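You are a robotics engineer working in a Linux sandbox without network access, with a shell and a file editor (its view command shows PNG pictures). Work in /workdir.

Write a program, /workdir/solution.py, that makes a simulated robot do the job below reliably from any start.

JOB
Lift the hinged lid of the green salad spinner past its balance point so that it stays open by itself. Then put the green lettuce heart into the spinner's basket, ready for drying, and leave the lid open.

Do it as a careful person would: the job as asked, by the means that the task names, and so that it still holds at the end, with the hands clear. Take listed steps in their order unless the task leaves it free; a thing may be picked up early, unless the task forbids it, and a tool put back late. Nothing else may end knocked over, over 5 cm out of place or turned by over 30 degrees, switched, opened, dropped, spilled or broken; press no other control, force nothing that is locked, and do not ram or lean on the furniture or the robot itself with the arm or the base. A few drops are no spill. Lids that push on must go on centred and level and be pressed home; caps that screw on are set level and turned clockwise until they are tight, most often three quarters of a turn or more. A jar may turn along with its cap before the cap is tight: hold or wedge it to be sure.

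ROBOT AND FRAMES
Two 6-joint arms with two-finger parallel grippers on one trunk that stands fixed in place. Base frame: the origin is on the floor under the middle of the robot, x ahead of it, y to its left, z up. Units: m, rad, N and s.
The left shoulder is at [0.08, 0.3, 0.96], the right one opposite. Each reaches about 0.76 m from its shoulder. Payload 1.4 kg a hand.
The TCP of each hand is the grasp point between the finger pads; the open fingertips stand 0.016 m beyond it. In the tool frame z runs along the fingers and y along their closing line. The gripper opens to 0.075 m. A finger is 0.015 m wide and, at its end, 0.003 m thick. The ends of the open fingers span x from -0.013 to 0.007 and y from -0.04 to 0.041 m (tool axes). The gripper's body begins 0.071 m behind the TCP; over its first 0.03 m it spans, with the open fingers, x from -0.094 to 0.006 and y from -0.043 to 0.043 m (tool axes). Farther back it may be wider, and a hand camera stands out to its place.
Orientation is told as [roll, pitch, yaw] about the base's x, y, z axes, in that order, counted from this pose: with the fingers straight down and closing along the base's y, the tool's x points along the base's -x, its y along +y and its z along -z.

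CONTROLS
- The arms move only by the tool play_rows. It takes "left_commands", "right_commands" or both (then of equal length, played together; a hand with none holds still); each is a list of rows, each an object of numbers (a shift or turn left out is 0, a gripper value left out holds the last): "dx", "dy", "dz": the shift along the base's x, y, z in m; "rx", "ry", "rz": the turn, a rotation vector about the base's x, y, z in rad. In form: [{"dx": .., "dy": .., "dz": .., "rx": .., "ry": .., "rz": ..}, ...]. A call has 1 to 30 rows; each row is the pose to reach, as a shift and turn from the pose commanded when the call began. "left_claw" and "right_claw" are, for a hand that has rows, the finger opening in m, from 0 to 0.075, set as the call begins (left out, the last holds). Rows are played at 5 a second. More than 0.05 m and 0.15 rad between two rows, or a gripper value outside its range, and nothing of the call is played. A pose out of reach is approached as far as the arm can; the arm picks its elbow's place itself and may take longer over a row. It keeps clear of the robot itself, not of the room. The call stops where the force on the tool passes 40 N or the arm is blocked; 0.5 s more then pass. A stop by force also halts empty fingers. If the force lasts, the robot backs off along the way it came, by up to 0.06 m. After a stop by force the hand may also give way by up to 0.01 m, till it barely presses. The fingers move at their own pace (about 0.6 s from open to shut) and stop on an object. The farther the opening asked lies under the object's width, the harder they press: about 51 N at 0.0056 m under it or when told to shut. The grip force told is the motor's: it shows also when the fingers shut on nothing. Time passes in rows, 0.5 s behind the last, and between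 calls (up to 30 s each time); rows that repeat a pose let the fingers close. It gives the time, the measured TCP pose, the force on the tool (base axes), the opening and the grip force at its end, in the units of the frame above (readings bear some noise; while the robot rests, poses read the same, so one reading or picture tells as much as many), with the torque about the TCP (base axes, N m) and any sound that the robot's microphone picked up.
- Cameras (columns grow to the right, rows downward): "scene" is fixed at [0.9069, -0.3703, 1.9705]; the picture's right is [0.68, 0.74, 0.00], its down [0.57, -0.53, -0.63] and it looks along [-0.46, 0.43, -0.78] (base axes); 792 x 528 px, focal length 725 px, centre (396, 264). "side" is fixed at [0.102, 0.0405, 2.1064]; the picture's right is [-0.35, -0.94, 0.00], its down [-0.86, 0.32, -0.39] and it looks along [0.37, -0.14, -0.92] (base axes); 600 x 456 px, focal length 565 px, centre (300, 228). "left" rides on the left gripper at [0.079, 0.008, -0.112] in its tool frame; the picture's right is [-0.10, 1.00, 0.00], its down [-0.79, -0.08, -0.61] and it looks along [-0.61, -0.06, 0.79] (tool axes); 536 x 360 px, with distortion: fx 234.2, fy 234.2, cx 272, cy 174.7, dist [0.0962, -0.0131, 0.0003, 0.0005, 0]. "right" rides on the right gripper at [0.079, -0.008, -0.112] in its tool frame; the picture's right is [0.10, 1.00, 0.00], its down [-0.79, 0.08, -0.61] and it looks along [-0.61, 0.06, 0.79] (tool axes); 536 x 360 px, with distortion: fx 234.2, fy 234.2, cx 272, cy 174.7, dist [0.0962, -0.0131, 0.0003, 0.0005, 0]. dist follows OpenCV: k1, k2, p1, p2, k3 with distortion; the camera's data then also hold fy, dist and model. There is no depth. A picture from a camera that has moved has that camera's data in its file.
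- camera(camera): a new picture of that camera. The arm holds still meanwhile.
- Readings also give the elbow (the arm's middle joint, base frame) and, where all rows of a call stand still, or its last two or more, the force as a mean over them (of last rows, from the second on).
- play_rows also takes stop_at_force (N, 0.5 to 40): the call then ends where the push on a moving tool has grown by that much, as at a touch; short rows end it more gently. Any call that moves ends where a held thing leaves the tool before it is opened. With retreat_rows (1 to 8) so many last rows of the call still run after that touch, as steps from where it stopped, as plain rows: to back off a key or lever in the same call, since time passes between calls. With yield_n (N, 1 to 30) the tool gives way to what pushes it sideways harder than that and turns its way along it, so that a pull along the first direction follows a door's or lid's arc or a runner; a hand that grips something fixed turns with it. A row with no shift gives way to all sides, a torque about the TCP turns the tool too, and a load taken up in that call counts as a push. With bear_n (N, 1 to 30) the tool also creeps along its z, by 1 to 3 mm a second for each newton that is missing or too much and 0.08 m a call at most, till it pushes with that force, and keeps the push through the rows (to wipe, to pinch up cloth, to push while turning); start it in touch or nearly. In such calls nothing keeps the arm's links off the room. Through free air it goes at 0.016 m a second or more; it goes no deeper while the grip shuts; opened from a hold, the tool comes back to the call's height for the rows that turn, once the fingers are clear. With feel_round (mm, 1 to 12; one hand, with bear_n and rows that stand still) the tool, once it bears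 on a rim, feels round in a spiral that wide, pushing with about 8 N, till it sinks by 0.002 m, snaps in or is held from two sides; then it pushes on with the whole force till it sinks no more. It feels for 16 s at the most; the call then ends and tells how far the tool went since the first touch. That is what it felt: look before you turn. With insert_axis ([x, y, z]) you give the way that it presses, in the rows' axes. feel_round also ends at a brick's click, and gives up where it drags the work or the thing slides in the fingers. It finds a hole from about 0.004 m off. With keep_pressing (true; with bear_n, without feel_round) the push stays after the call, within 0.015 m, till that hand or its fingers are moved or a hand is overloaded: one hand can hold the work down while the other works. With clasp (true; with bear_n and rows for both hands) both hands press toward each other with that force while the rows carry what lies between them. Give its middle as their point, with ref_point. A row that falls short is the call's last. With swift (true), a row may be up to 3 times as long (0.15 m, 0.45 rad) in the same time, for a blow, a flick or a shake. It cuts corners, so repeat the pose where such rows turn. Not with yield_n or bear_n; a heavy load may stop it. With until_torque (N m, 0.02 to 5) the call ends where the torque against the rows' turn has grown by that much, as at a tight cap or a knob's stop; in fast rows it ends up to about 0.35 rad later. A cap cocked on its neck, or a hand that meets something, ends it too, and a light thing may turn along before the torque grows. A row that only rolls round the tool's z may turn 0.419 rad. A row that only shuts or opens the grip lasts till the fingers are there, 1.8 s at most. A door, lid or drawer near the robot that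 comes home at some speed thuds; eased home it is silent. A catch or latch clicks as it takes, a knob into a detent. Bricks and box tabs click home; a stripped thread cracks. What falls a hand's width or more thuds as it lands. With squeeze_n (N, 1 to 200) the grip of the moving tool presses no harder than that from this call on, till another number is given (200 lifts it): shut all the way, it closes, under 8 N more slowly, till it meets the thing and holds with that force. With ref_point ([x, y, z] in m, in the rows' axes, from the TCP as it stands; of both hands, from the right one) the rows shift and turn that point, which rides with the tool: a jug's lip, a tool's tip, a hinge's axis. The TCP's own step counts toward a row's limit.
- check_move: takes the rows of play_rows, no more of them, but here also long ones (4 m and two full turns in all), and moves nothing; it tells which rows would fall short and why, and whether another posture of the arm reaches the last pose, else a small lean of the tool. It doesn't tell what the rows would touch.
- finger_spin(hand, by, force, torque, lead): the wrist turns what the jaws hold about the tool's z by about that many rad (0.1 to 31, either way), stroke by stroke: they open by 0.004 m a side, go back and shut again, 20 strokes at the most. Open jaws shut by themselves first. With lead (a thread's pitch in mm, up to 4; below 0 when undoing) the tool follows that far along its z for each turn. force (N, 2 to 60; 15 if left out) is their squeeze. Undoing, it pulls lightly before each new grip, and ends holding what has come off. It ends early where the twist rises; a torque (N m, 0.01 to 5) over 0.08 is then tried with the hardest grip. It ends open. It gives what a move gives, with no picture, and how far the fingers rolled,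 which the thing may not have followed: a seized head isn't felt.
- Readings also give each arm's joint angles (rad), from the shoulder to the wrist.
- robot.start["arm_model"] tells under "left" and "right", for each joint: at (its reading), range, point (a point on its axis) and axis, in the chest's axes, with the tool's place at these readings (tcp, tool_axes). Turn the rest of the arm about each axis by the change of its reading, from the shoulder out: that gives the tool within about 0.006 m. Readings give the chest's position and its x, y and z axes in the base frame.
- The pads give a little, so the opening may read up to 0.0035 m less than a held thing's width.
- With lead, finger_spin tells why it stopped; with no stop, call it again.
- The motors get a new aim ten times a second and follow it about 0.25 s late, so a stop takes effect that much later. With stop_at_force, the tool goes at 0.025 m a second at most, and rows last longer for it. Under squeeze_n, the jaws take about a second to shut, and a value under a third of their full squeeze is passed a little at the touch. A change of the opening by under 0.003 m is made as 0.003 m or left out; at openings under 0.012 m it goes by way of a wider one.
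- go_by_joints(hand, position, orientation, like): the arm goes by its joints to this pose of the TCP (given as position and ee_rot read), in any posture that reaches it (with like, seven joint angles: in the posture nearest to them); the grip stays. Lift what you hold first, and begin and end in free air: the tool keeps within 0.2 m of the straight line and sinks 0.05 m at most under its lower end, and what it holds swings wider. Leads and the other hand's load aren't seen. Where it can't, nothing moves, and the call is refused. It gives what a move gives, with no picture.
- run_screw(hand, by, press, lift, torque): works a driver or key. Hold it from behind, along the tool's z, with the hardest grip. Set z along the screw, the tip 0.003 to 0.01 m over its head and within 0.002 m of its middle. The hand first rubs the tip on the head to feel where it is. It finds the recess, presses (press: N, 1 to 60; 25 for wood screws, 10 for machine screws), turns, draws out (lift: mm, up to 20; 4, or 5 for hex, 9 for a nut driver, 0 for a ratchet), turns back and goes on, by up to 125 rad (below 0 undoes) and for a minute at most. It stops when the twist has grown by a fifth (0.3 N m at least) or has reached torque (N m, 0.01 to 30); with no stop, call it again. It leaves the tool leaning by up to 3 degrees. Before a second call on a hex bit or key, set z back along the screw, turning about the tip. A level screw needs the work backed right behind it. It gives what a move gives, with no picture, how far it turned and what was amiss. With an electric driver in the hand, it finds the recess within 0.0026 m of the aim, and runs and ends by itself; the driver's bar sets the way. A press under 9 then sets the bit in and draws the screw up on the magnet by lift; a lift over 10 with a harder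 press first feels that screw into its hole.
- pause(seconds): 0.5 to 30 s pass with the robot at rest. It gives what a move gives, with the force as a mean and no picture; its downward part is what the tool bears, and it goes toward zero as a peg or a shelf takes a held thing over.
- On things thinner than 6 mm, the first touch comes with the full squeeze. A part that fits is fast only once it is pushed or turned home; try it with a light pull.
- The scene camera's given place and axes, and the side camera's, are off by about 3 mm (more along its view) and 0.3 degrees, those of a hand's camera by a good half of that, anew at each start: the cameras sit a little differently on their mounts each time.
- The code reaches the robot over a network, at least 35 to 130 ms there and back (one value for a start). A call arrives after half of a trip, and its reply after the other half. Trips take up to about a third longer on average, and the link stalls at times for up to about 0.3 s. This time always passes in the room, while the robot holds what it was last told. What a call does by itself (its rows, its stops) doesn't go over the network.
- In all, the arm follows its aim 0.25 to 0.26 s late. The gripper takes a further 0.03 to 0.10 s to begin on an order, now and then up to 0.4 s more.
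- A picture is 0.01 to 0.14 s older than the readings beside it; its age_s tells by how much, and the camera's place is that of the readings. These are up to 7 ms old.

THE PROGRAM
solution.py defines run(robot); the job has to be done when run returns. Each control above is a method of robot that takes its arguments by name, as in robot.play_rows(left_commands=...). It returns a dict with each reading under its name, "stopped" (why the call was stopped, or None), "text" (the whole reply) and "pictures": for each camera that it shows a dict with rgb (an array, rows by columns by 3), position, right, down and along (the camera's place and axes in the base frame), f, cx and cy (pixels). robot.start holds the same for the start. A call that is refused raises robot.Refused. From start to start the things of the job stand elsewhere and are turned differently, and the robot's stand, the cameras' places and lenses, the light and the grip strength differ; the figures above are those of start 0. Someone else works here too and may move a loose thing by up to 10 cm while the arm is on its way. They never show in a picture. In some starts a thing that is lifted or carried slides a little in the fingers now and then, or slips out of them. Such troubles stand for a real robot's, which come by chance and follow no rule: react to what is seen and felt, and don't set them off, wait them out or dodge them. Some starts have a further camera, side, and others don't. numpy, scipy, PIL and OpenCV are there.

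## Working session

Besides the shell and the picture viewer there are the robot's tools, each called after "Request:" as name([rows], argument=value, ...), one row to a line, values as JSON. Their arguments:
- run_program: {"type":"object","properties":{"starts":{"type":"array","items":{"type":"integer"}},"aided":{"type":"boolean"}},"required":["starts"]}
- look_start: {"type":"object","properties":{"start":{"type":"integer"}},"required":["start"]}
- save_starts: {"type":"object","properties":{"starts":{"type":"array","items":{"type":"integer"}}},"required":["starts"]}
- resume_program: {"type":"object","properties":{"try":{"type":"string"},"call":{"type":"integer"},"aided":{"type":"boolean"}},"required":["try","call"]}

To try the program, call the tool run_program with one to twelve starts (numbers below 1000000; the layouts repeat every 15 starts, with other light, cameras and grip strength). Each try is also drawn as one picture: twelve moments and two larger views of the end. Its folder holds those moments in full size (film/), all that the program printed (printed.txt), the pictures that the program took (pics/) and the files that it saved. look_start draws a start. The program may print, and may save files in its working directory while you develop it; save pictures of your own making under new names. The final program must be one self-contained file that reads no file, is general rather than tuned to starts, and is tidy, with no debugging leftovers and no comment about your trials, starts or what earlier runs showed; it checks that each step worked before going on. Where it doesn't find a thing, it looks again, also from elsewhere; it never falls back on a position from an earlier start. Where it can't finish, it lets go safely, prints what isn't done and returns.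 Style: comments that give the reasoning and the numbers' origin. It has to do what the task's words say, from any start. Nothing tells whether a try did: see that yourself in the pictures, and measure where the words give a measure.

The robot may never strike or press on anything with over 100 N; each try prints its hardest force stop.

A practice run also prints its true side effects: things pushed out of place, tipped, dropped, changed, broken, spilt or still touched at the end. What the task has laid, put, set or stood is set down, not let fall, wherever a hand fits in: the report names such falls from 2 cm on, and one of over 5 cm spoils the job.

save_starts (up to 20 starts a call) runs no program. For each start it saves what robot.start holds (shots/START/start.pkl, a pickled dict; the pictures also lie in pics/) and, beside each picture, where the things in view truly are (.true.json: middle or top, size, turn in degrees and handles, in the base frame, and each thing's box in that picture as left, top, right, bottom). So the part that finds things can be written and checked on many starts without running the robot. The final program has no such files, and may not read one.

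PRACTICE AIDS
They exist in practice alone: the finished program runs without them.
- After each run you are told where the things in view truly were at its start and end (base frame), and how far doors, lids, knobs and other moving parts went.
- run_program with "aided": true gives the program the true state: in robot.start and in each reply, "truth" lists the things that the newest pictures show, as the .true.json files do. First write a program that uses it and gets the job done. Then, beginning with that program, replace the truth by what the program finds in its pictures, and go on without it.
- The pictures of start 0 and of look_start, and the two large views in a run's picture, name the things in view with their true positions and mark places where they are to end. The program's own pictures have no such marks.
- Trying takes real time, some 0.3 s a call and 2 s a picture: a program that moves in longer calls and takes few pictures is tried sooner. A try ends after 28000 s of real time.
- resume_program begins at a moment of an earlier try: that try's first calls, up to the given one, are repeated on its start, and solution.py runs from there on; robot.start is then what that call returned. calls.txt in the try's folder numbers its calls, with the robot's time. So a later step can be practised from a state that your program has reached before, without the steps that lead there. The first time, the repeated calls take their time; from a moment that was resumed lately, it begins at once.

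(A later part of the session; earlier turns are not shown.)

```bash
cd /workdir; mkdir -p dev view; cat > dev/montage.py <<'E'
import sys, cv2, numpy as np
def montage(files,out,cols=3,scale=1.0,labels=None):
    ims=[]
    for i,f in enumerate(files):
        im=cv2.imread(f) if isinstance(f,str) else f
        im=cv2.resize(im,None,fx=scale,fy=scale,interpolation=cv2.INTER_AREA if scale<1 else cv2.INTER_CUBIC)
        cv2.putText(im,(labels[i] if labels else (f[-30:] if isinstance(f,str) else str(i))),(4,14),0,0.45,(0,255,255),1)
        ims.append(im)
    h=max(i.shape[0] for i in ims); w=max(i.shape[1] for i in ims)
    rows=(len(ims)+cols-1)//cols
    M=np.zeros((rows*h,cols*w,3),np.uint8)
    for k,im in enumerate(ims):
        M[(k//cols)*h:(k//cols)*h+im.shape[0],(k%cols)*w:(k%cols)*w+im.shape[1]]=im
    cv2.imwrite(out,M)
if __name__=='__main__':
    montage(sys.argv[4:],sys.argv[1],int(sys.argv[2]),float(sys.argv[3]))
E
python3 dev/montage.py view/a.png 3 0.8 $(for s in 1 2 3 4 5 6 7 8 9; do echo shots/$s/pics/000_scene.png; done)
python3 dev/montage.py view/b.png 3 0.8 $(for s in 10 11 12 13 14 15 16 17 18; do echo shots/$s/pics/000_scene.png; done)
python3 -c "
import pickle,numpy as np
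for s in range(20):
    d=pickle.load(open(f'shots/{s}/start.pkl','rb'))
    print(s,d['left_position'],d['right_position'],d['chest position'])
    for c in ('scene','side'):
        p=d['pictures'].get(c)
        if p: print('   ',c,p['position'],p['along'],p['f'],p['rgb'].shape, p.get('dist'))
    p=d['pictures']['left']; print('   ',p['f'],p['cx'],p['cy'],p['dist'],p['rgb'].shape)
"
```

```text
0 [0.3058, 0.2997, 1.0333] [0.2367, -0.4631, 1.0346] [-0.0, -0.0001, 0.9601]
    scene [ 0.9069 -0.3703  1.9705] [-0.4627  0.4263 -0.7773] 725.3 (528, 792, 3) None
    side [0.102  0.0405 2.1064] [ 0.3677 -0.1382 -0.9196] 565.4 (456, 600, 3) None
    234.2 272.0 174.7 [ 0.0962 -0.0131  0.0003  0.0005  0.    ] (360, 536, 3)
1 [0.3065, 0.2996, 1.0333] [0.2365, -0.4627, 1.0345] [0.0001, 0.0, 0.9601]
    scene [ 0.65   -0.6452  1.9632] [-0.2138  0.6442 -0.7344] 725.3 (528, 792, 3) None
    side [0.2284 0.0158 2.1487] [ 0.2259  0.0714 -0.9715] 563.8 (456, 600, 3) None
    234.2 272.0 174.7 [ 0.0962 -0.0131  0.0003  0.0005  0.    ] (360, 536, 3)
2 [0.3089, 0.2992, 1.0328] [0.2369, -0.4624, 1.0346] [0.0002, -0.0001, 0.9601]
    scene [0.104  0.5435 1.8483] [ 0.3529 -0.6064 -0.7126] 482.0 (528, 792, 3) None
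    side [ 0.4563 -0.0163  2.1763] [-0.0339  0.0772 -0.9964] 626.4 (456, 600, 3) None
    234.2 272.0 174.7 [ 0.0962 -0.0131  0.0003  0.0005  0.    ] (360, 536, 3)
3 [0.3061, 0.2986, 1.033] [0.2347, -0.4605, 1.0344] [-0.0, -0.0001, 0.96]
    scene [ 0.5034 -0.6461  1.9856] [-0.075   0.6647 -0.7433] 725.3 (528, 792, 3) None
    side [1.4378 0.0979 2.0257] [-0.772   0.0203 -0.6353] 626.4 (456, 600, 3) None
    234.2 272.0 174.7 [ 0.0962 -0.0131  0.0003  0.0005  0.    ] (360, 536, 3)
4 [0.3063, 0.2994, 1.0334] [0.237, -0.4624, 1.0345] [0.0001, -0.0, 0.9599]
    scene [0.1582 0.4939 1.9322] [ 0.3485 -0.5049 -0.7897] 501.9 (528, 792, 3) None
    side [0.6295 0.0954 2.1706] [-0.1714 -0.0933 -0.9808] 535.3 (456, 600, 3) None
    234.2 272.0 174.7 [ 0.0962 -0.0131  0.0003  0.0005  0.    ] (360, 536, 3)
5 [0.3063, 0.2989, 1.0333] [0.2362, -0.4626, 1.0343] [-0.0, -0.0, 0.9599]
    scene [ 1.2584 -0.0664  1.7501] [-0.8174  0.0307 -0.5753] 582.3 (528, 792, 3) None
    side [0.4028 0.0671 2.179 ] [ 0.057  -0.0425 -0.9975] 626.4 (456, 600, 3) None
    234.2 272.0 174.7 [ 0.0962 -0.0131  0.0003  0.0005  0.    ] (360, 536, 3)
6 [0.3069, 0.2992, 0.8852] [0.3076, -0.2995, 0.8844] [-0.0001, 0.0001, 0.9602]
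    scene [-0.1015 -0.581   1.6707] [ 0.6015  0.5863 -0.5427] 446.9 (528, 792, 3) None
    side [ 0.1714 -0.1495  2.0877] [ 0.3411  0.1445 -0.9289] 533.5 (456, 600, 3) None
    234.2 272.0 174.7 [ 0.0962 -0.0131  0.0003  0.0005  0.    ] (360, 536, 3)
7 [0.3063, 0.2993, 1.0332] [0.2367, -0.4635, 1.0348] [-0.0001, -0.0002, 0.9599]
    scene [0.4449 0.5012 1.9895] [ 0.008  -0.5079 -0.8614] 617.6 (528, 792, 3) None
    side [ 0.4972 -0.4348  2.1198] [-0.0585  0.4403 -0.896 ] 626.4 (456, 600, 3) None
    234.2 272.0 174.7 [ 0.0962 -0.0131  0.0003  0.0005  0.    ] (360, 536, 3)
8 [0.3058, 0.3003, 1.0335] [0.2367, -0.4625, 1.0344] [0.0001, -0.0001, 0.9599]
    scene [0.5844 1.0241 1.9089] [-0.0965 -0.8033 -0.5877] 696.2 (528, 792, 3) None
    side [ 0.3674 -0.2286  2.174 ] [ 0.1     0.3324 -0.9378] 626.4 (456, 600, 3) None
    234.2 272.0 174.7 [ 0.0962 -0.0131  0.0003  0.0005  0.    ] (360, 536, 3)
9 [0.3061, 0.3003, 1.0328] [0.2368, -0.4622, 1.0341] [-0.0, -0.0001, 0.9601]
    scene [ 0.3899 -0.6192  2.0095] [ 0.0399  0.6564 -0.7534] 725.3 (528, 792, 3) None
    side [0.1718 0.0073 2.1635] [ 0.2845  0.0958 -0.9539] 591.7 (456, 600, 3) None
    234.2 272.0 174.7 [ 0.0962 -0.0131  0.0003  0.0005  0.    ] (360, 536, 3)
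10 [0.3062, 0.3003, 1.0334] [0.2343, -0.4605, 1.0342] [-0.0, 0.0001, 0.9598]
    scene [0.7109 0.3922 1.9782] [-0.3011 -0.427  -0.8526] 616.5 (528, 792, 3) None
    side [0.1574 0.0257 2.1268] [ 0.3293  0.0585 -0.9424] 560.6 (456, 600, 3) None
    234.2 272.0 174.7 [ 0.0962 -0.0131  0.0003  0.0005  0.    ] (360, 536, 3)
11 [0.3083, 0.3002, 1.0331] [0.2369, -0.463, 1.0346] [-0.0001, 0.0, 0.9598]
    scene [ 0.9555 -0.0195  1.9706] [-0.5751  0.0213 -0.8178] 671.3 (528, 792, 3) None
    side [0.3217 0.0961 2.1389] [ 0.0986 -0.1457 -0.9844] 523.1 (456, 600, 3) None
    234.2 272.0 174.7 [ 0.0962 -0.0131  0.0003  0.0005  0.    ] (360, 536, 3)
12 [0.2986, 0.2443, 1.0336] [0.2348, -0.46, 1.0347] [-0.0, -0.0, 0.9598]
    scene [1.5648 0.0814 1.8855] [-0.8314 -0.114  -0.5439] 725.3 (528, 792, 3) None
    side [0.3096 0.0303 2.1491] [ 0.2015 -0.0481 -0.9783] 577.5 (456, 600, 3) None
    234.2 272.0 174.7 [ 0.0962 -0.0131  0.0003  0.0005  0.    ] (360, 536, 3)
13 [0.3053, 0.3, 1.0331] [0.2369, -0.4636, 1.0351] [-0.0, -0.0001, 0.9601]
    scene [ 0.5854 -0.7136  1.9143] [-0.1562  0.7229 -0.6731] 725.3 (528, 792, 3) None
    side [0.261  0.2165 2.122 ] [ 0.2052 -0.2551 -0.9449] 626.4 (456, 600, 3) None
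    234.2 272.0 174.7 [ 0.0962 -0.0131  0.0003  0.0005  0.    ] (360, 536, 3)
14 [0.3064, 0.2978, 1.0331] [0.2362, -0.4634, 1.0346] [0.0, -0.0001, 0.96]
    scene [0.6012 0.6502 1.8952] [-0.1512 -0.6061 -0.7809] 525.7 (528, 792, 3) None
    side [0.1835 0.0969 2.1691] [ 0.2536 -0.1402 -0.9571] 613.6 (456, 600, 3) None
    234.2 272.0 174.7 [ 0.0962 -0.0131  0.0003  0.0005  0.    ] (360, 536, 3)
15 [0.3058, 0.2996, 1.0333] [0.2367, -0.4632, 1.0348] [-0.0001, -0.0001, 0.9601]
    scene [1.3849 0.1354 2.0411] [-0.7508 -0.0056 -0.6605] 725.3 (528, 792, 3) None
    side [ 0.6418 -0.2427  2.1255] [-0.1987  0.2889 -0.9365] 626.4 (456, 600, 3) None
    234.2 272.0 174.7 [ 0.0962 -0.0131  0.0003  0.0005  0.    ] (360, 536, 3)
16 [0.3066, 0.2996, 1.0333] [0.2365, -0.4626, 1.0348] [0.0, 0.0001, 0.9601]
    scene [ 1.2065 -0.3163  1.7366] [-0.7362  0.4024 -0.5442] 635.8 (528, 792, 3) None
    side [ 0.3255 -0.2245  2.161 ] [ 0.1458  0.297  -0.9437] 626.4 (456, 600, 3) None
    234.2 272.0 174.7 [ 0.0962 -0.0131  0.0003  0.0005  0.    ] (360, 536, 3)
17 [0.3088, 0.2992, 1.0329] [0.2369, -0.4627, 1.0346] [0.0001, -0.0001, 0.9601]
    scene [-0.0244  0.3986  1.8928] [ 0.5141 -0.5293 -0.6749] 656.0 (528, 792, 3) None
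    side [ 0.5201 -0.3709  2.1298] [-0.0817  0.3768 -0.9227] 626.4 (456, 600, 3) None
    234.2 272.0 174.7 [ 0.0962 -0.0131  0.0003  0.0005  0.    ] (360, 536, 3)
18 [0.306, 0.2987, 1.0331] [0.2349, -0.4604, 1.0343] [0.0001, -0.0001, 0.96]
    scene [-0.0409 -0.7351  1.7341] [ 0.3958  0.7006 -0.5938] 430.5 (528, 792, 3) None
    side [0.3073 0.1442 2.1645] [ 0.1173 -0.122  -0.9856] 559.7 (456, 600, 3) None
    234.2 272.0 174.7 [ 0.0962 -0.0131  0.0003  0.0005  0.    ] (360, 536, 3)
19 [0.3063, 0.2995, 1.0332] [0.2369, -0.4624, 1.0344] [-0.0, -0.0001, 0.96]
    scene [0.1433 0.4865 1.9311] [ 0.3653 -0.4967 -0.7873] 501.1 (528, 792, 3) None
    side [ 0.5853 -0.3399  2.1567] [-0.116   0.3476 -0.9304] 626.4 (456, 600, 3) None
    234.2 272.0 174.7 [ 0.0962 -0.0131  0.0003  0.0005  0.    ] (360, 536, 3)
```

View /workdir/view/a.png

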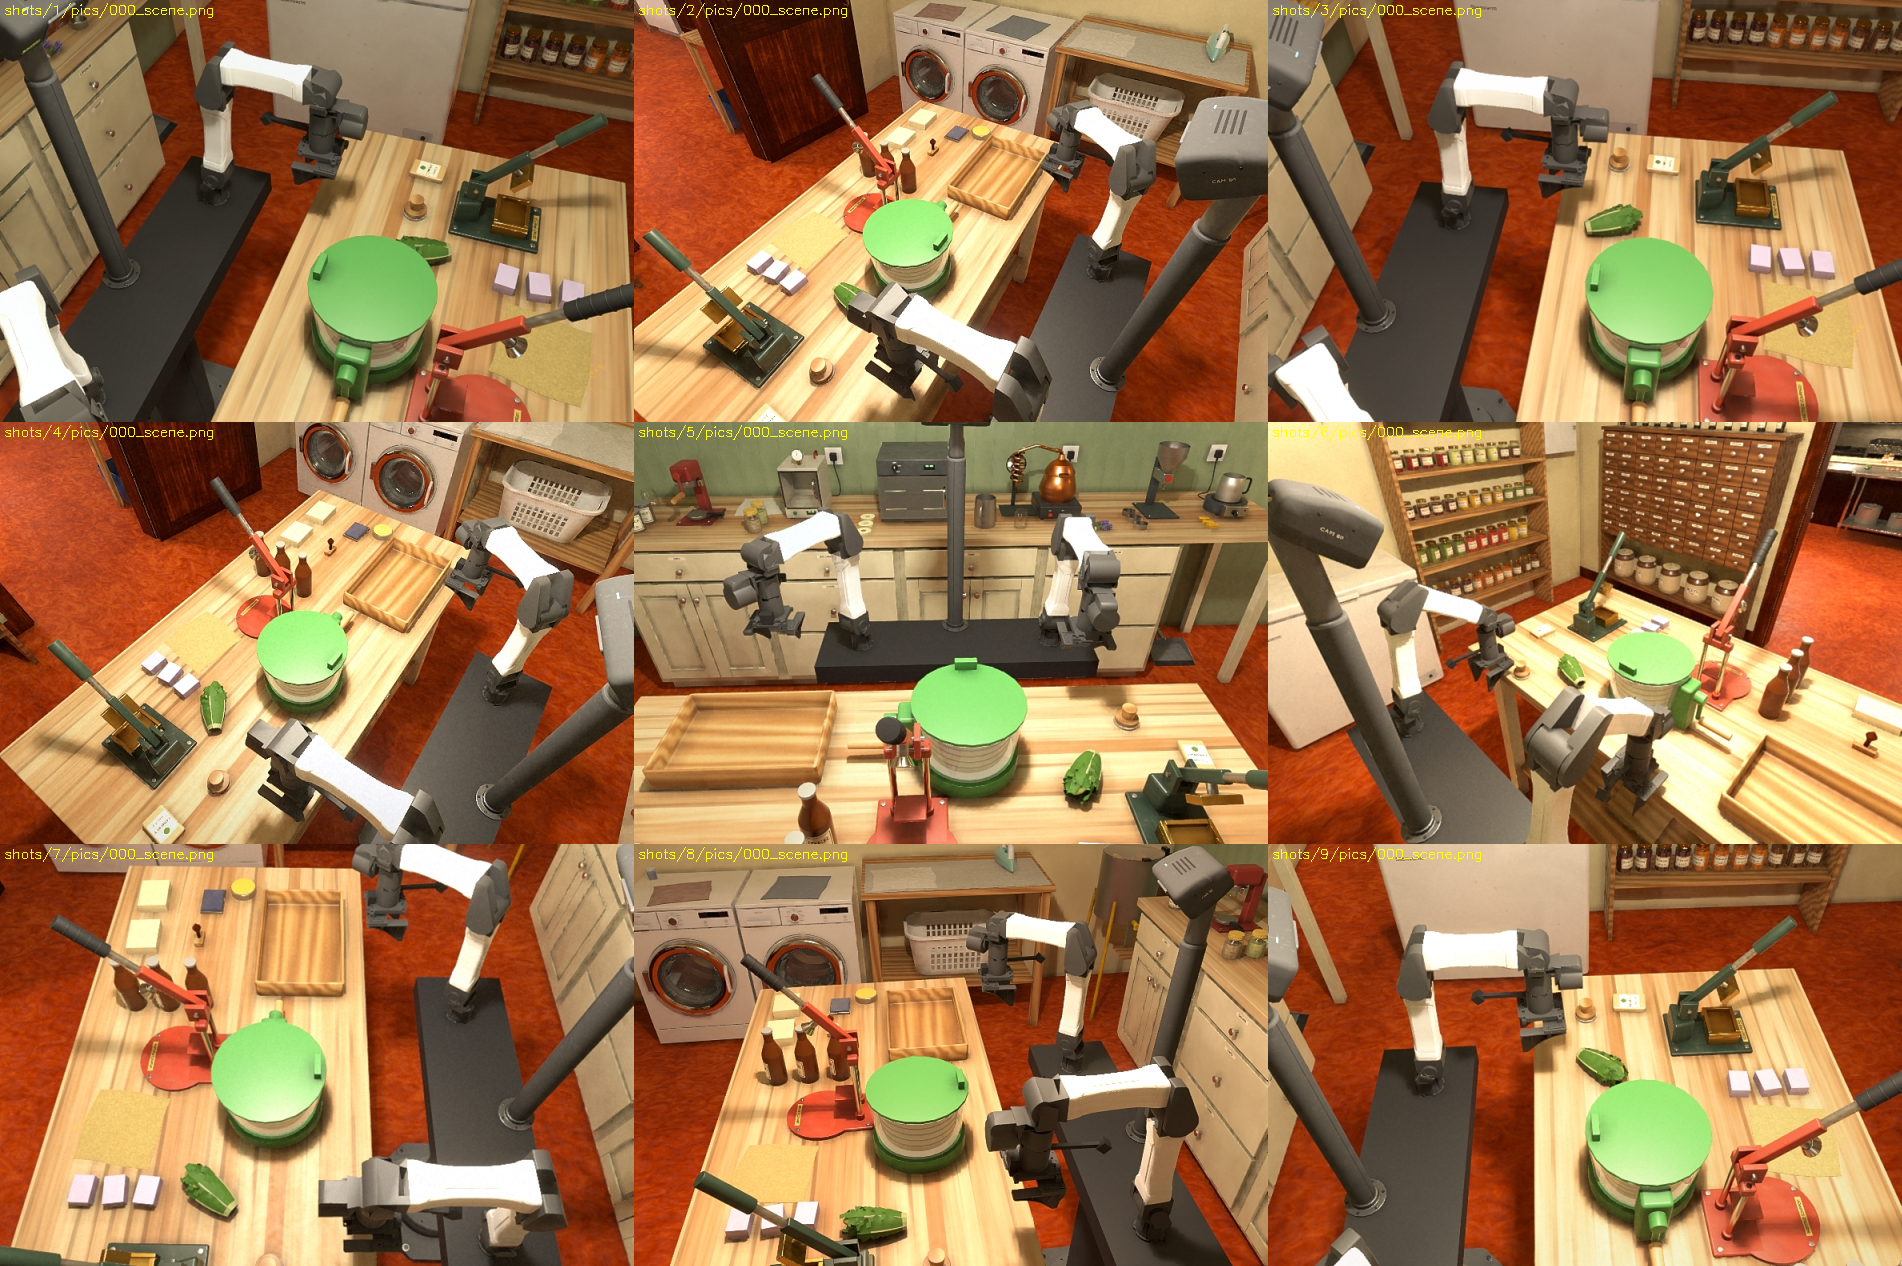

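View /workdir/view/b.png

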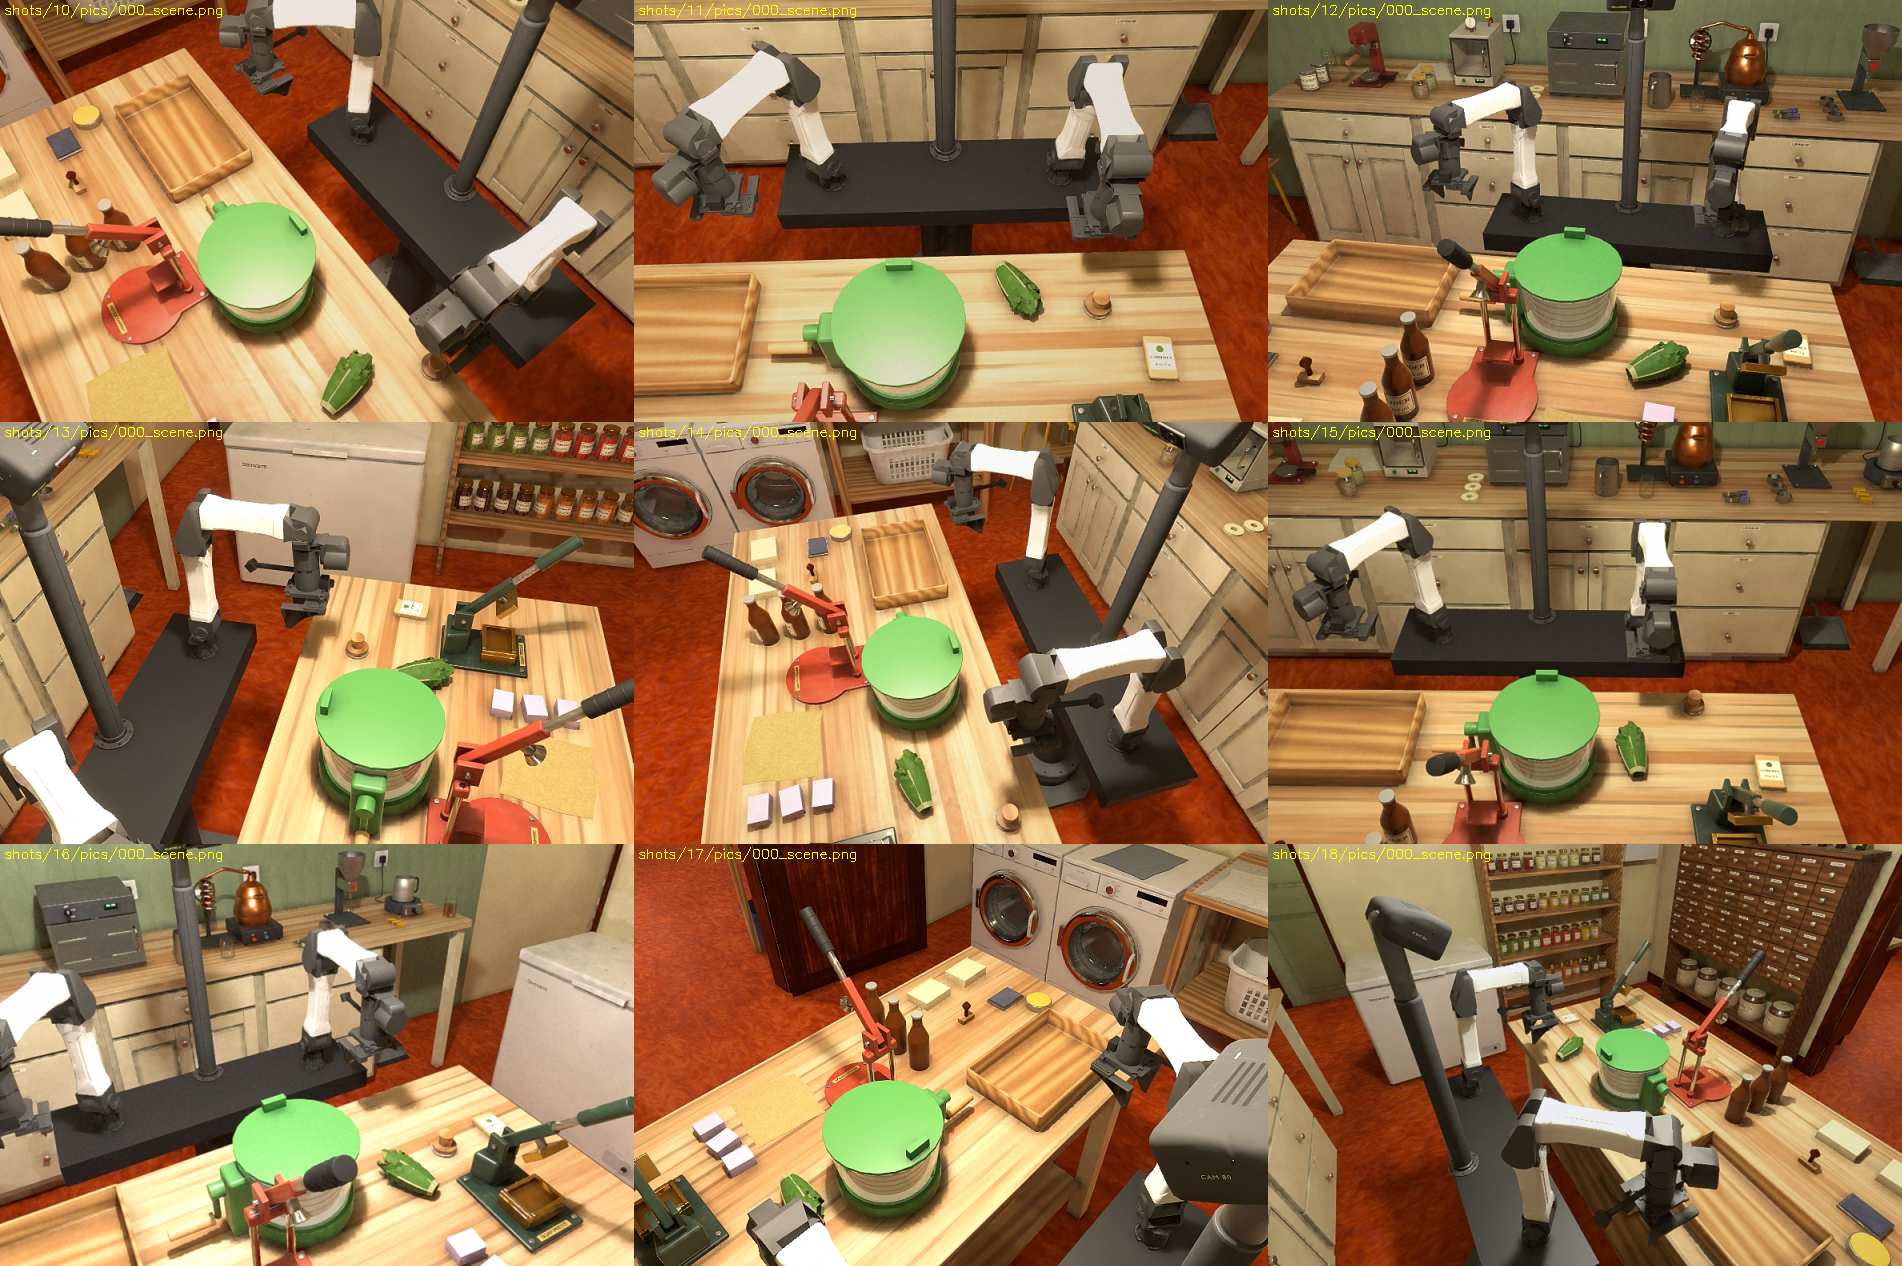

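```bash
cd /workdir; python3 dev/montage.py view/a.png 4 0.8 $(for s in 1 2 3 4 5 6 7 8 9 10 11 12 13 14 17 18; do echo shots/$s/pics/000_side.png; done)
cat > dev/crop.py <<'E'
import sys,cv2,json,numpy as np
sys.path.insert(0,'dev')
from montage import montage
def crop(s,cam,name,pad=15,size=450):
    im=cv2.imread(f'shots/{s}/pics/000_{cam}.png')
    for t in json.load(open(f'shots/{s}/pics/000_{cam}.true.json'))['things']:
        if t['name']==name and 'box' in t:
            l,u,r,b=t['box']; cx,cy=(l+r)//2,(u+b)//2; h=max(r-l,b-u)//2+pad
            c=cv2.getRectSubPix(im,(2*h,2*h),(cx,cy))
            return cv2.resize(c,(size,size),interpolation=cv2.INTER_CUBIC)
    return np.zeros((size,size,3),np.uint8)
if __name__=='__main__':
    montage([crop(s,'scene','salad spinner lid',60,600) for s in (1,5,8,12,16,6)],'view/b.png',3)
    montage([crop(s,'scene','lettuce heart',15,400) for s in (3,4,5,7,8,10,11,12,14,15,16,9)],'view/c.png',4)
E
python3 dev/crop.py
```

```text
(no output)
```

View /workdir/view/a.png

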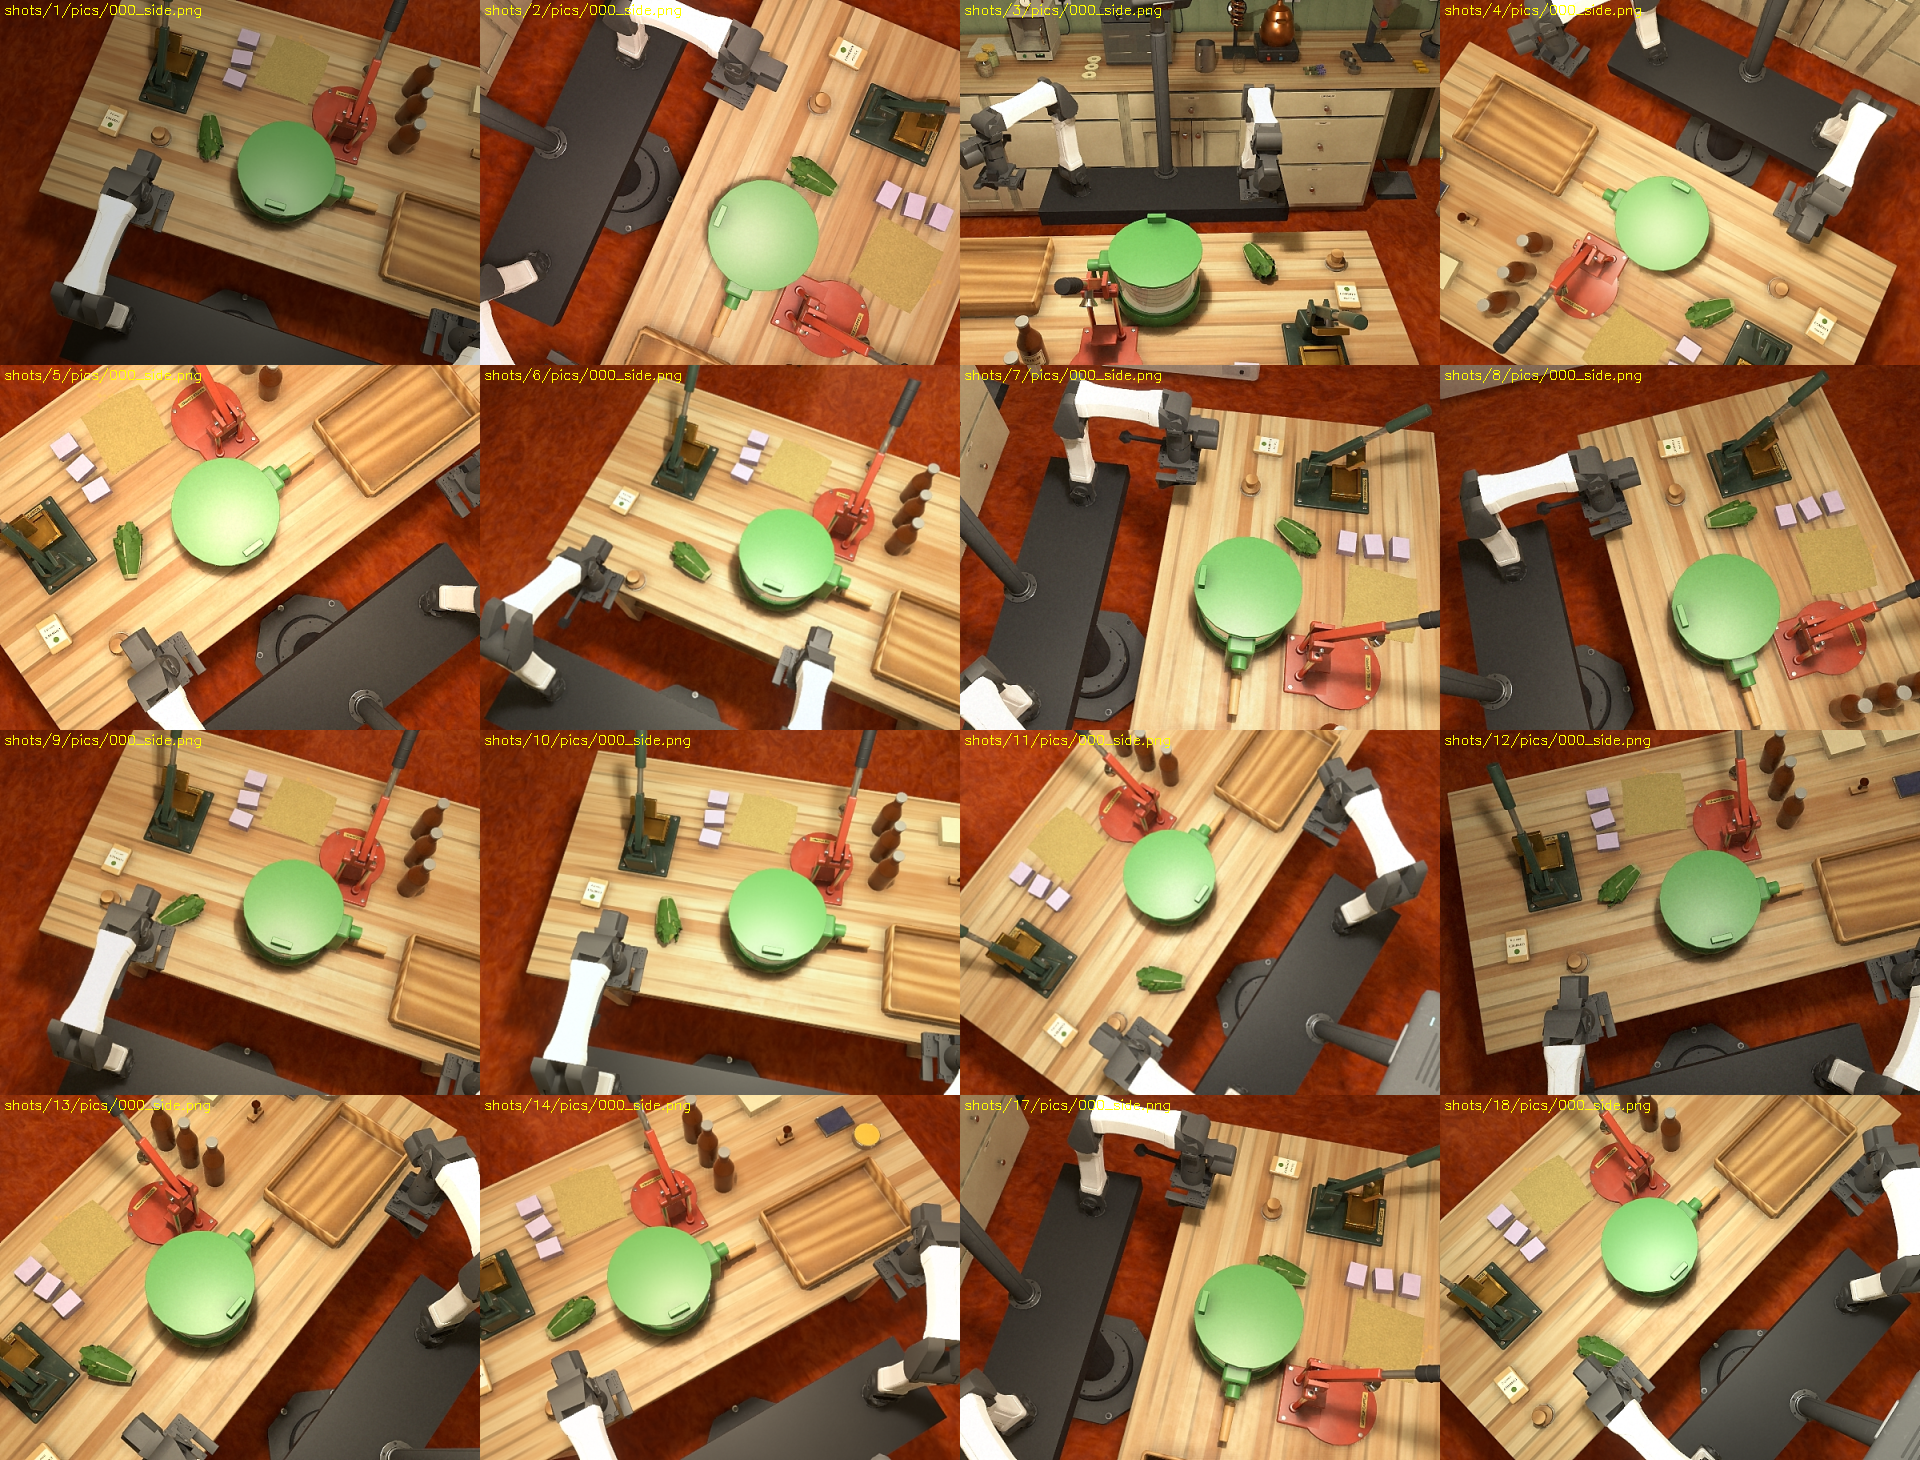

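View /workdir/view/b.png

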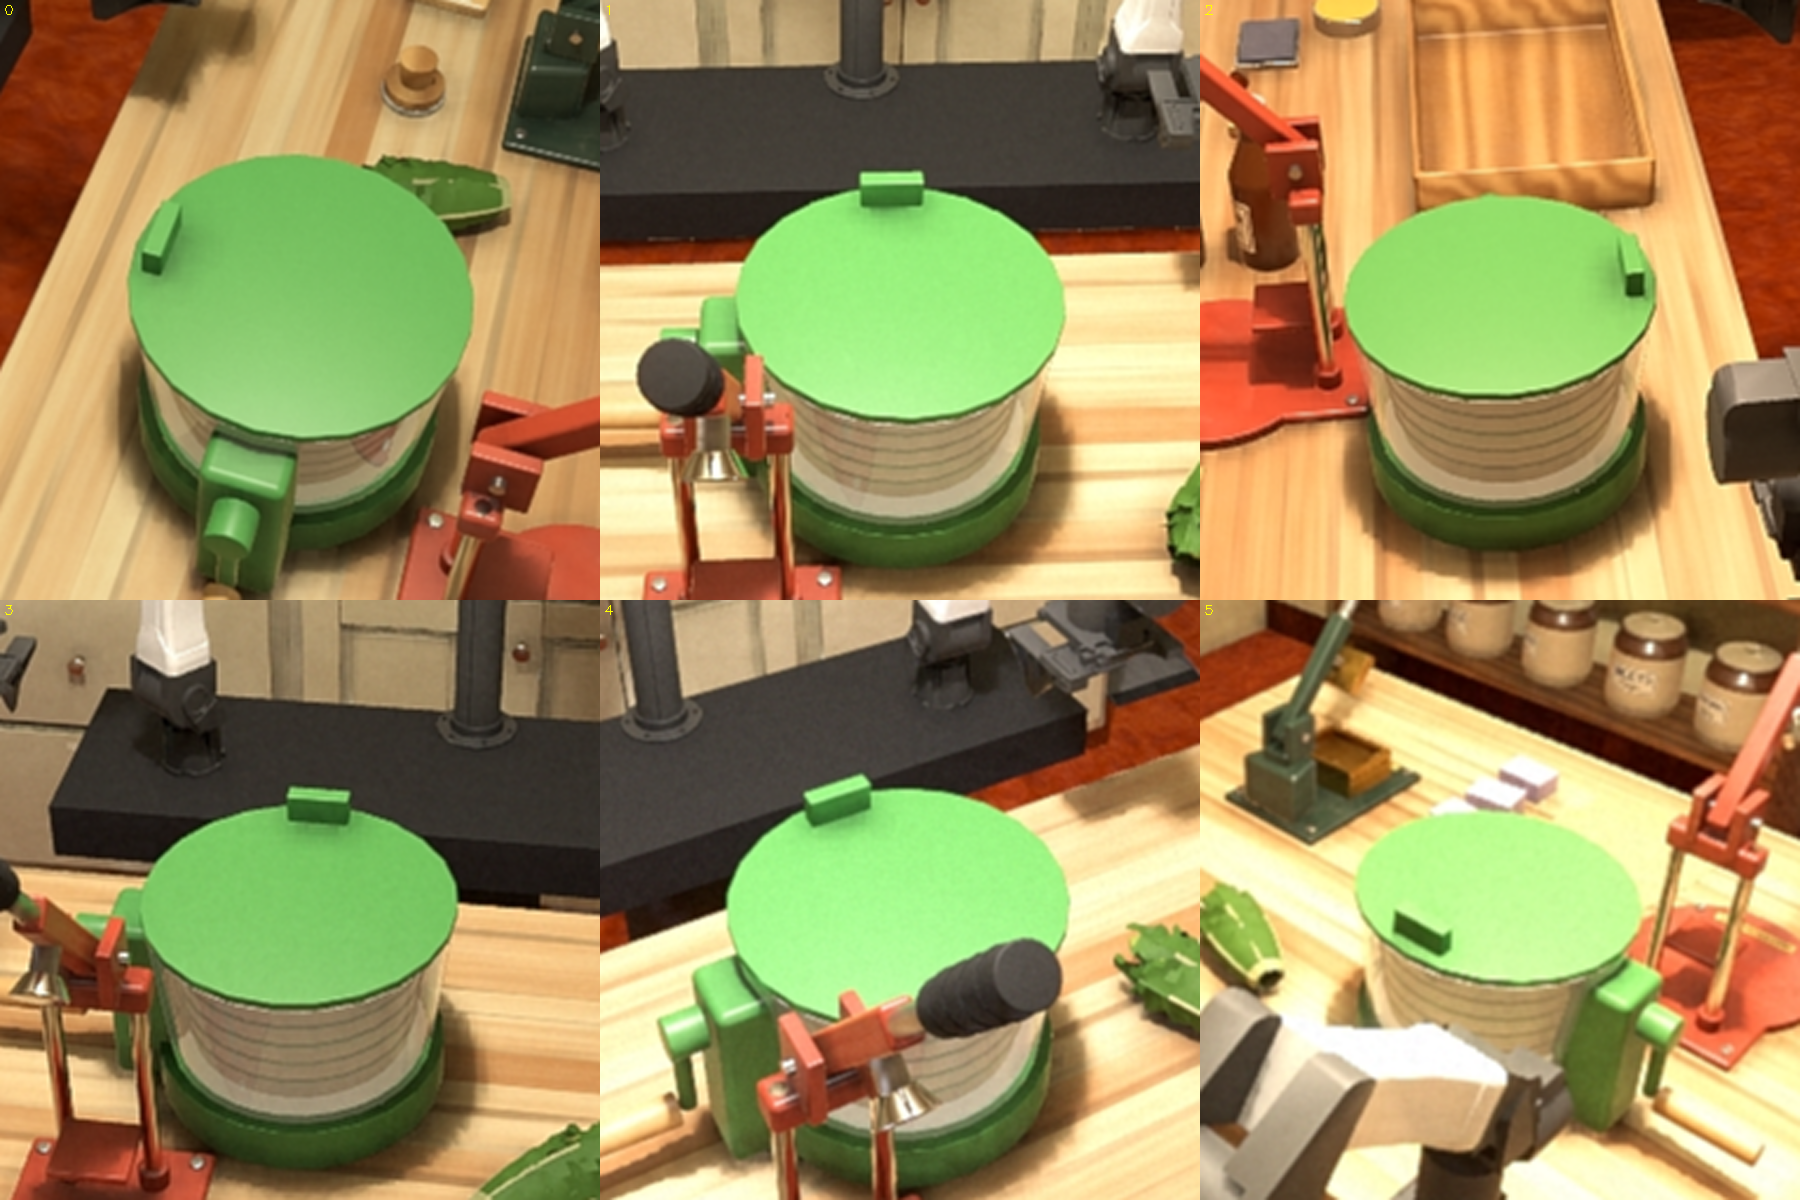

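View /workdir/view/c.png

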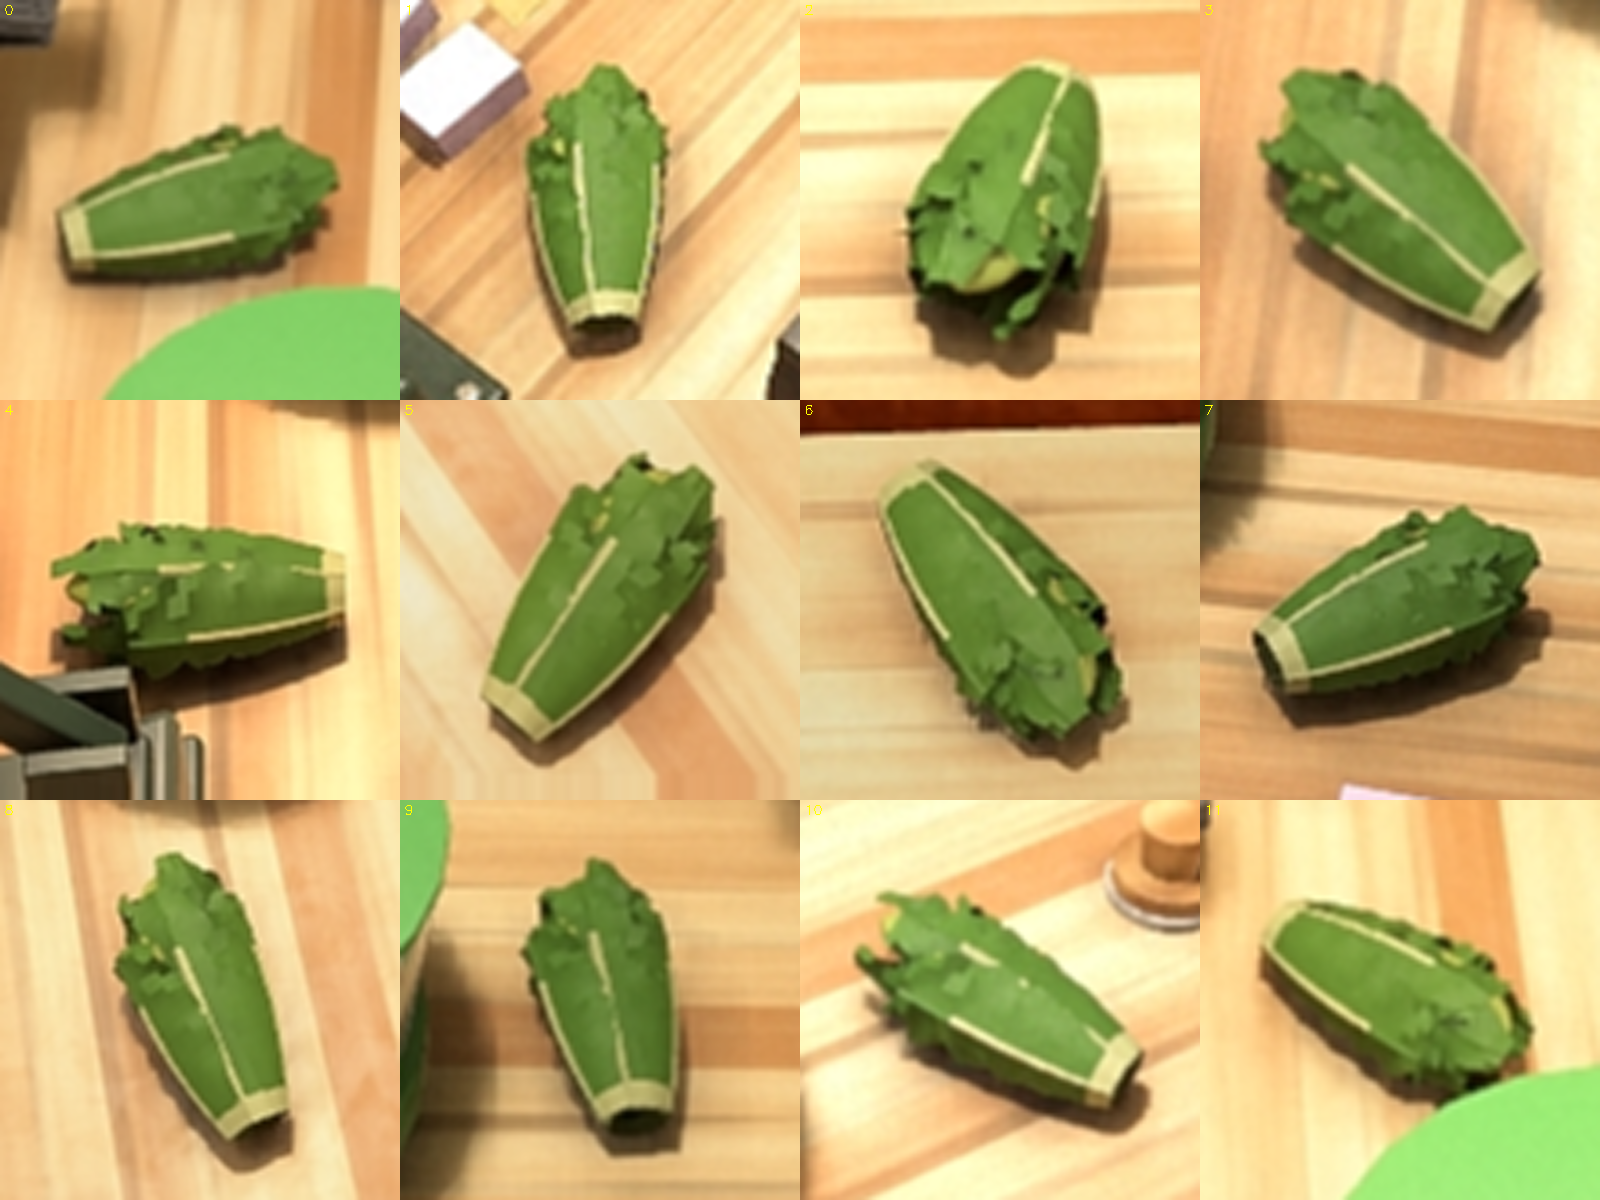

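```bash
cd /workdir; cat > dev/k0.py <<'E'
import pickle,numpy as np
from scipy.spatial.transform import Rotation as Rot
np.set_printoptions(precision=4,suppress=True,linewidth=160)
def fk_model(m,q):
    R=np.eye(3);t=np.zeros(3);pts=[];ax=[]
    for i in range(7):
        a=np.array(m['axis'][i]);p=np.array(m['point'][i])
        pts.append(R@p+t);ax.append(R@a)
        if np.linalg.norm(a)<.5: continue
        Ri=Rot.from_rotvec(a/np.linalg.norm(a)*(q[i]-m['at'][i])).as_matrix()
        t=R@(p-Ri@p)+t;R=R@Ri
    return R@np.array(m['tcp'])+t,R@np.array(m['tool_axes']).T,np.array(pts),np.array(ax)
for s in (0,6,12):
    d=pickle.load(open(f'shots/{s}/start.pkl','rb'))
    for h in ('left','right'):
        m=d['arm_model'][h]
        p,R,pts,ax=fk_model(m,[0,0,0,np.pi/2,np.pi/2,np.pi/2,0])
        print(s,h,p,m['at'],d[h+'_ee_rot']);print(R.ravel());print(np.c_[pts,ax]) if s==0 else None
E
python3 dev/k0.py
python3 - <<'E'
import json,glob
for s in range(15):
    T={}
    for f in glob.glob(f'/workdir/shots/{s}/pics/*.true.json'):
        for t in json.load(open(f))['things']: T[t['name']]=t
    sp=T['spinner basket']['centre']
    print(s,sp[:2],[(n[:7],round(t['centre'][0]-sp[0],3),round(t['centre'][1]-sp[1],3),t.get('yaw')) for n,t in T.items() if 'spinner' not in n])
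print({n:(t.get('size'),t['centre']) for n,t in T.items()})
E
```

```text
0 left [0.281  0.3001 0.0837] [-0.00279, 0.0829, 0.0, 1.52577, 1.52978, 1.56294, -0.00576] [-0.007, -0.004, -0.004]
[-1.     -0.0002 -0.0001 -0.0002  1.      0.      0.0001  0.     -1.    ]
[[ 0.06    0.3    -0.0409  0.      0.     -1.    ]
 [ 0.08    0.2999  0.     -0.0001  1.      0.    ]
 [ 0.08    0.2999  0.      0.      0.      0.    ]
 [ 0.08    0.3     0.264  -0.0001  1.      0.    ]
 [ 0.325   0.3     0.324  -0.0001  1.      0.    ]
 [ 0.3645  0.3     0.25    1.      0.0001 -0.    ]
 [ 0.325   0.3001  0.2147  0.0001 -0.      1.    ]]
0 right [ 0.281  -0.3     0.0837] [-0.63198, 0.02304, 0.0, 1.58354, 1.52873, 1.5797, -0.62832] [-0.01, 0.0, -0.003]
[-1.     -0.0002 -0.0001 -0.0001  1.     -0.0001  0.     -0.0001 -1.    ]
[[ 0.06   -0.3    -0.0409  0.      0.      1.    ]
 [ 0.08   -0.3    -0.     -0.0001  1.      0.    ]
 [ 0.08   -0.3    -0.      0.      0.      0.    ]
 [ 0.08   -0.3     0.264  -0.0001  1.      0.    ]
 [ 0.325  -0.2999  0.324  -0.0001  1.     -0.    ]
 [ 0.3645 -0.3     0.25   -1.     -0.0001  0.0001]
 [ 0.325  -0.3     0.2147 -0.0001 -0.0001 -1.    ]]
6 left [0.2809 0.3    0.0838] [-0.00017, 0.13631, 0.0, 2.06368, 0.9341, 1.56521, -0.00401] [-0.005, -0.007, -0.003]
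[-1.      0.     -0.0001 -0.      1.      0.0001  0.0001  0.0001 -1.    ]
6 right [ 0.2809 -0.3     0.0837] [0.00576, 0.13823, 0.0, 2.06455, 0.93061, 1.57464, -0.00367] [-0.003, -0.009, 0.009]
[-1.     -0.     -0.0001 -0.0001  1.     -0.      0.0001 -0.     -1.    ]
12 left [0.281  0.3    0.0837] [0.19094, 0.07662, 0.0, 1.53188, 1.53048, 1.56382, 0.19164] [-0.007, -0.002, 0.0]
[-1.     -0.0001  0.0002 -0.0001  1.     -0.     -0.0002 -0.     -1.    ]
12 right [ 0.281  -0.3     0.0837] [-0.62989, 0.02409, 0.0, 1.58476, 1.54217, 1.57533, -0.62273] [0.002, 0.011, -0.007]
[-1.     -0.     -0.     -0.      1.      0.      0.      0.0001 -1.    ]
0 [0.55, 0.05] [('lettuce', -0.02, 0.202, -172.0), ('felt wa', -0.176, 0.37, 97.0), ('market ', -0.05, -0.5, 90.0), ('comfrey', 0.03, 0.52, 86.0)]
1 [0.55, 0.0] [('lettuce', 0.064, 0.231, -159.0), ('market ', -0.05, -0.5, 90.0), ('felt wa', 0.026, 0.37, 97.0), ('comfrey', 0.03, 0.52, 86.0)]
2 [0.55, 0.0] [('lettuce', 0.068, 0.183, 171.0), ('felt wa', 0.014, 0.37, 97.0), ('market ', -0.05, -0.5, 90.0), ('comfrey', 0.03, 0.52, 86.0)]
3 [0.55, 0.0] [('lettuce', -0.087, 0.287, 23.0), ('felt wa', -0.09, 0.515, 97.0), ('market ', -0.05, -0.5, 90.0), ('comfrey', 0.03, 0.52, 86.0)]
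4 [0.55, 0.0] [('lettuce', 0.144, 0.227, -44.0), ('felt wa', -0.005, 0.37, 97.0), ('market ', -0.05, -0.5, 90.0), ('comfrey', 0.03, 0.52, 86.0)]
5 [0.55, 0.0] [('lettuce', 0.086, 0.244, -32.0), ('felt wa', -0.09, 0.401, 97.0), ('market ', -0.05, -0.5, 90.0), ('comfrey', 0.03, 0.52, 86.0)]
6 [0.6, -0.15] [('lettuce', -0.076, 0.244, 71.0), ('felt wa', -0.186, 0.37, 97.0), ('comfrey', 0.03, 0.52, 86.0), ('market ', -0.05, -0.5, 90.0)]
7 [0.55, 0.0] [('lettuce', 0.127, 0.218, -37.0), ('felt wa', -0.011, 0.37, 97.0), ('market ', -0.05, -0.5, 90.0), ('comfrey', 0.03, 0.52, 86.0)]
8 [0.55, 0.0] [('lettuce', 0.115, 0.261, -1.0), ('felt wa', -0.009, 0.37, 97.0), ('market ', -0.05, -0.5, 90.0), ('comfrey', 0.03, 0.52, 86.0)]
9 [0.55, 0.0] [('lettuce', -0.063, 0.287, -42.0), ('felt wa', -0.09, 0.487, 97.0), ('market ', -0.05, -0.5, 90.0), ('comfrey', 0.03, 0.52, 86.0)]
10 [0.55, -0.05] [('lettuce', -0.021, 0.289, -163.0), ('felt wa', -0.195, 0.37, 97.0), ('market ', -0.05, -0.5, 90.0), ('comfrey', 0.03, 0.52, 86.0)]Traceback (most recent call last):
  File "<stdin>", line 6, in <module>
KeyError: 'spinner basket'
```

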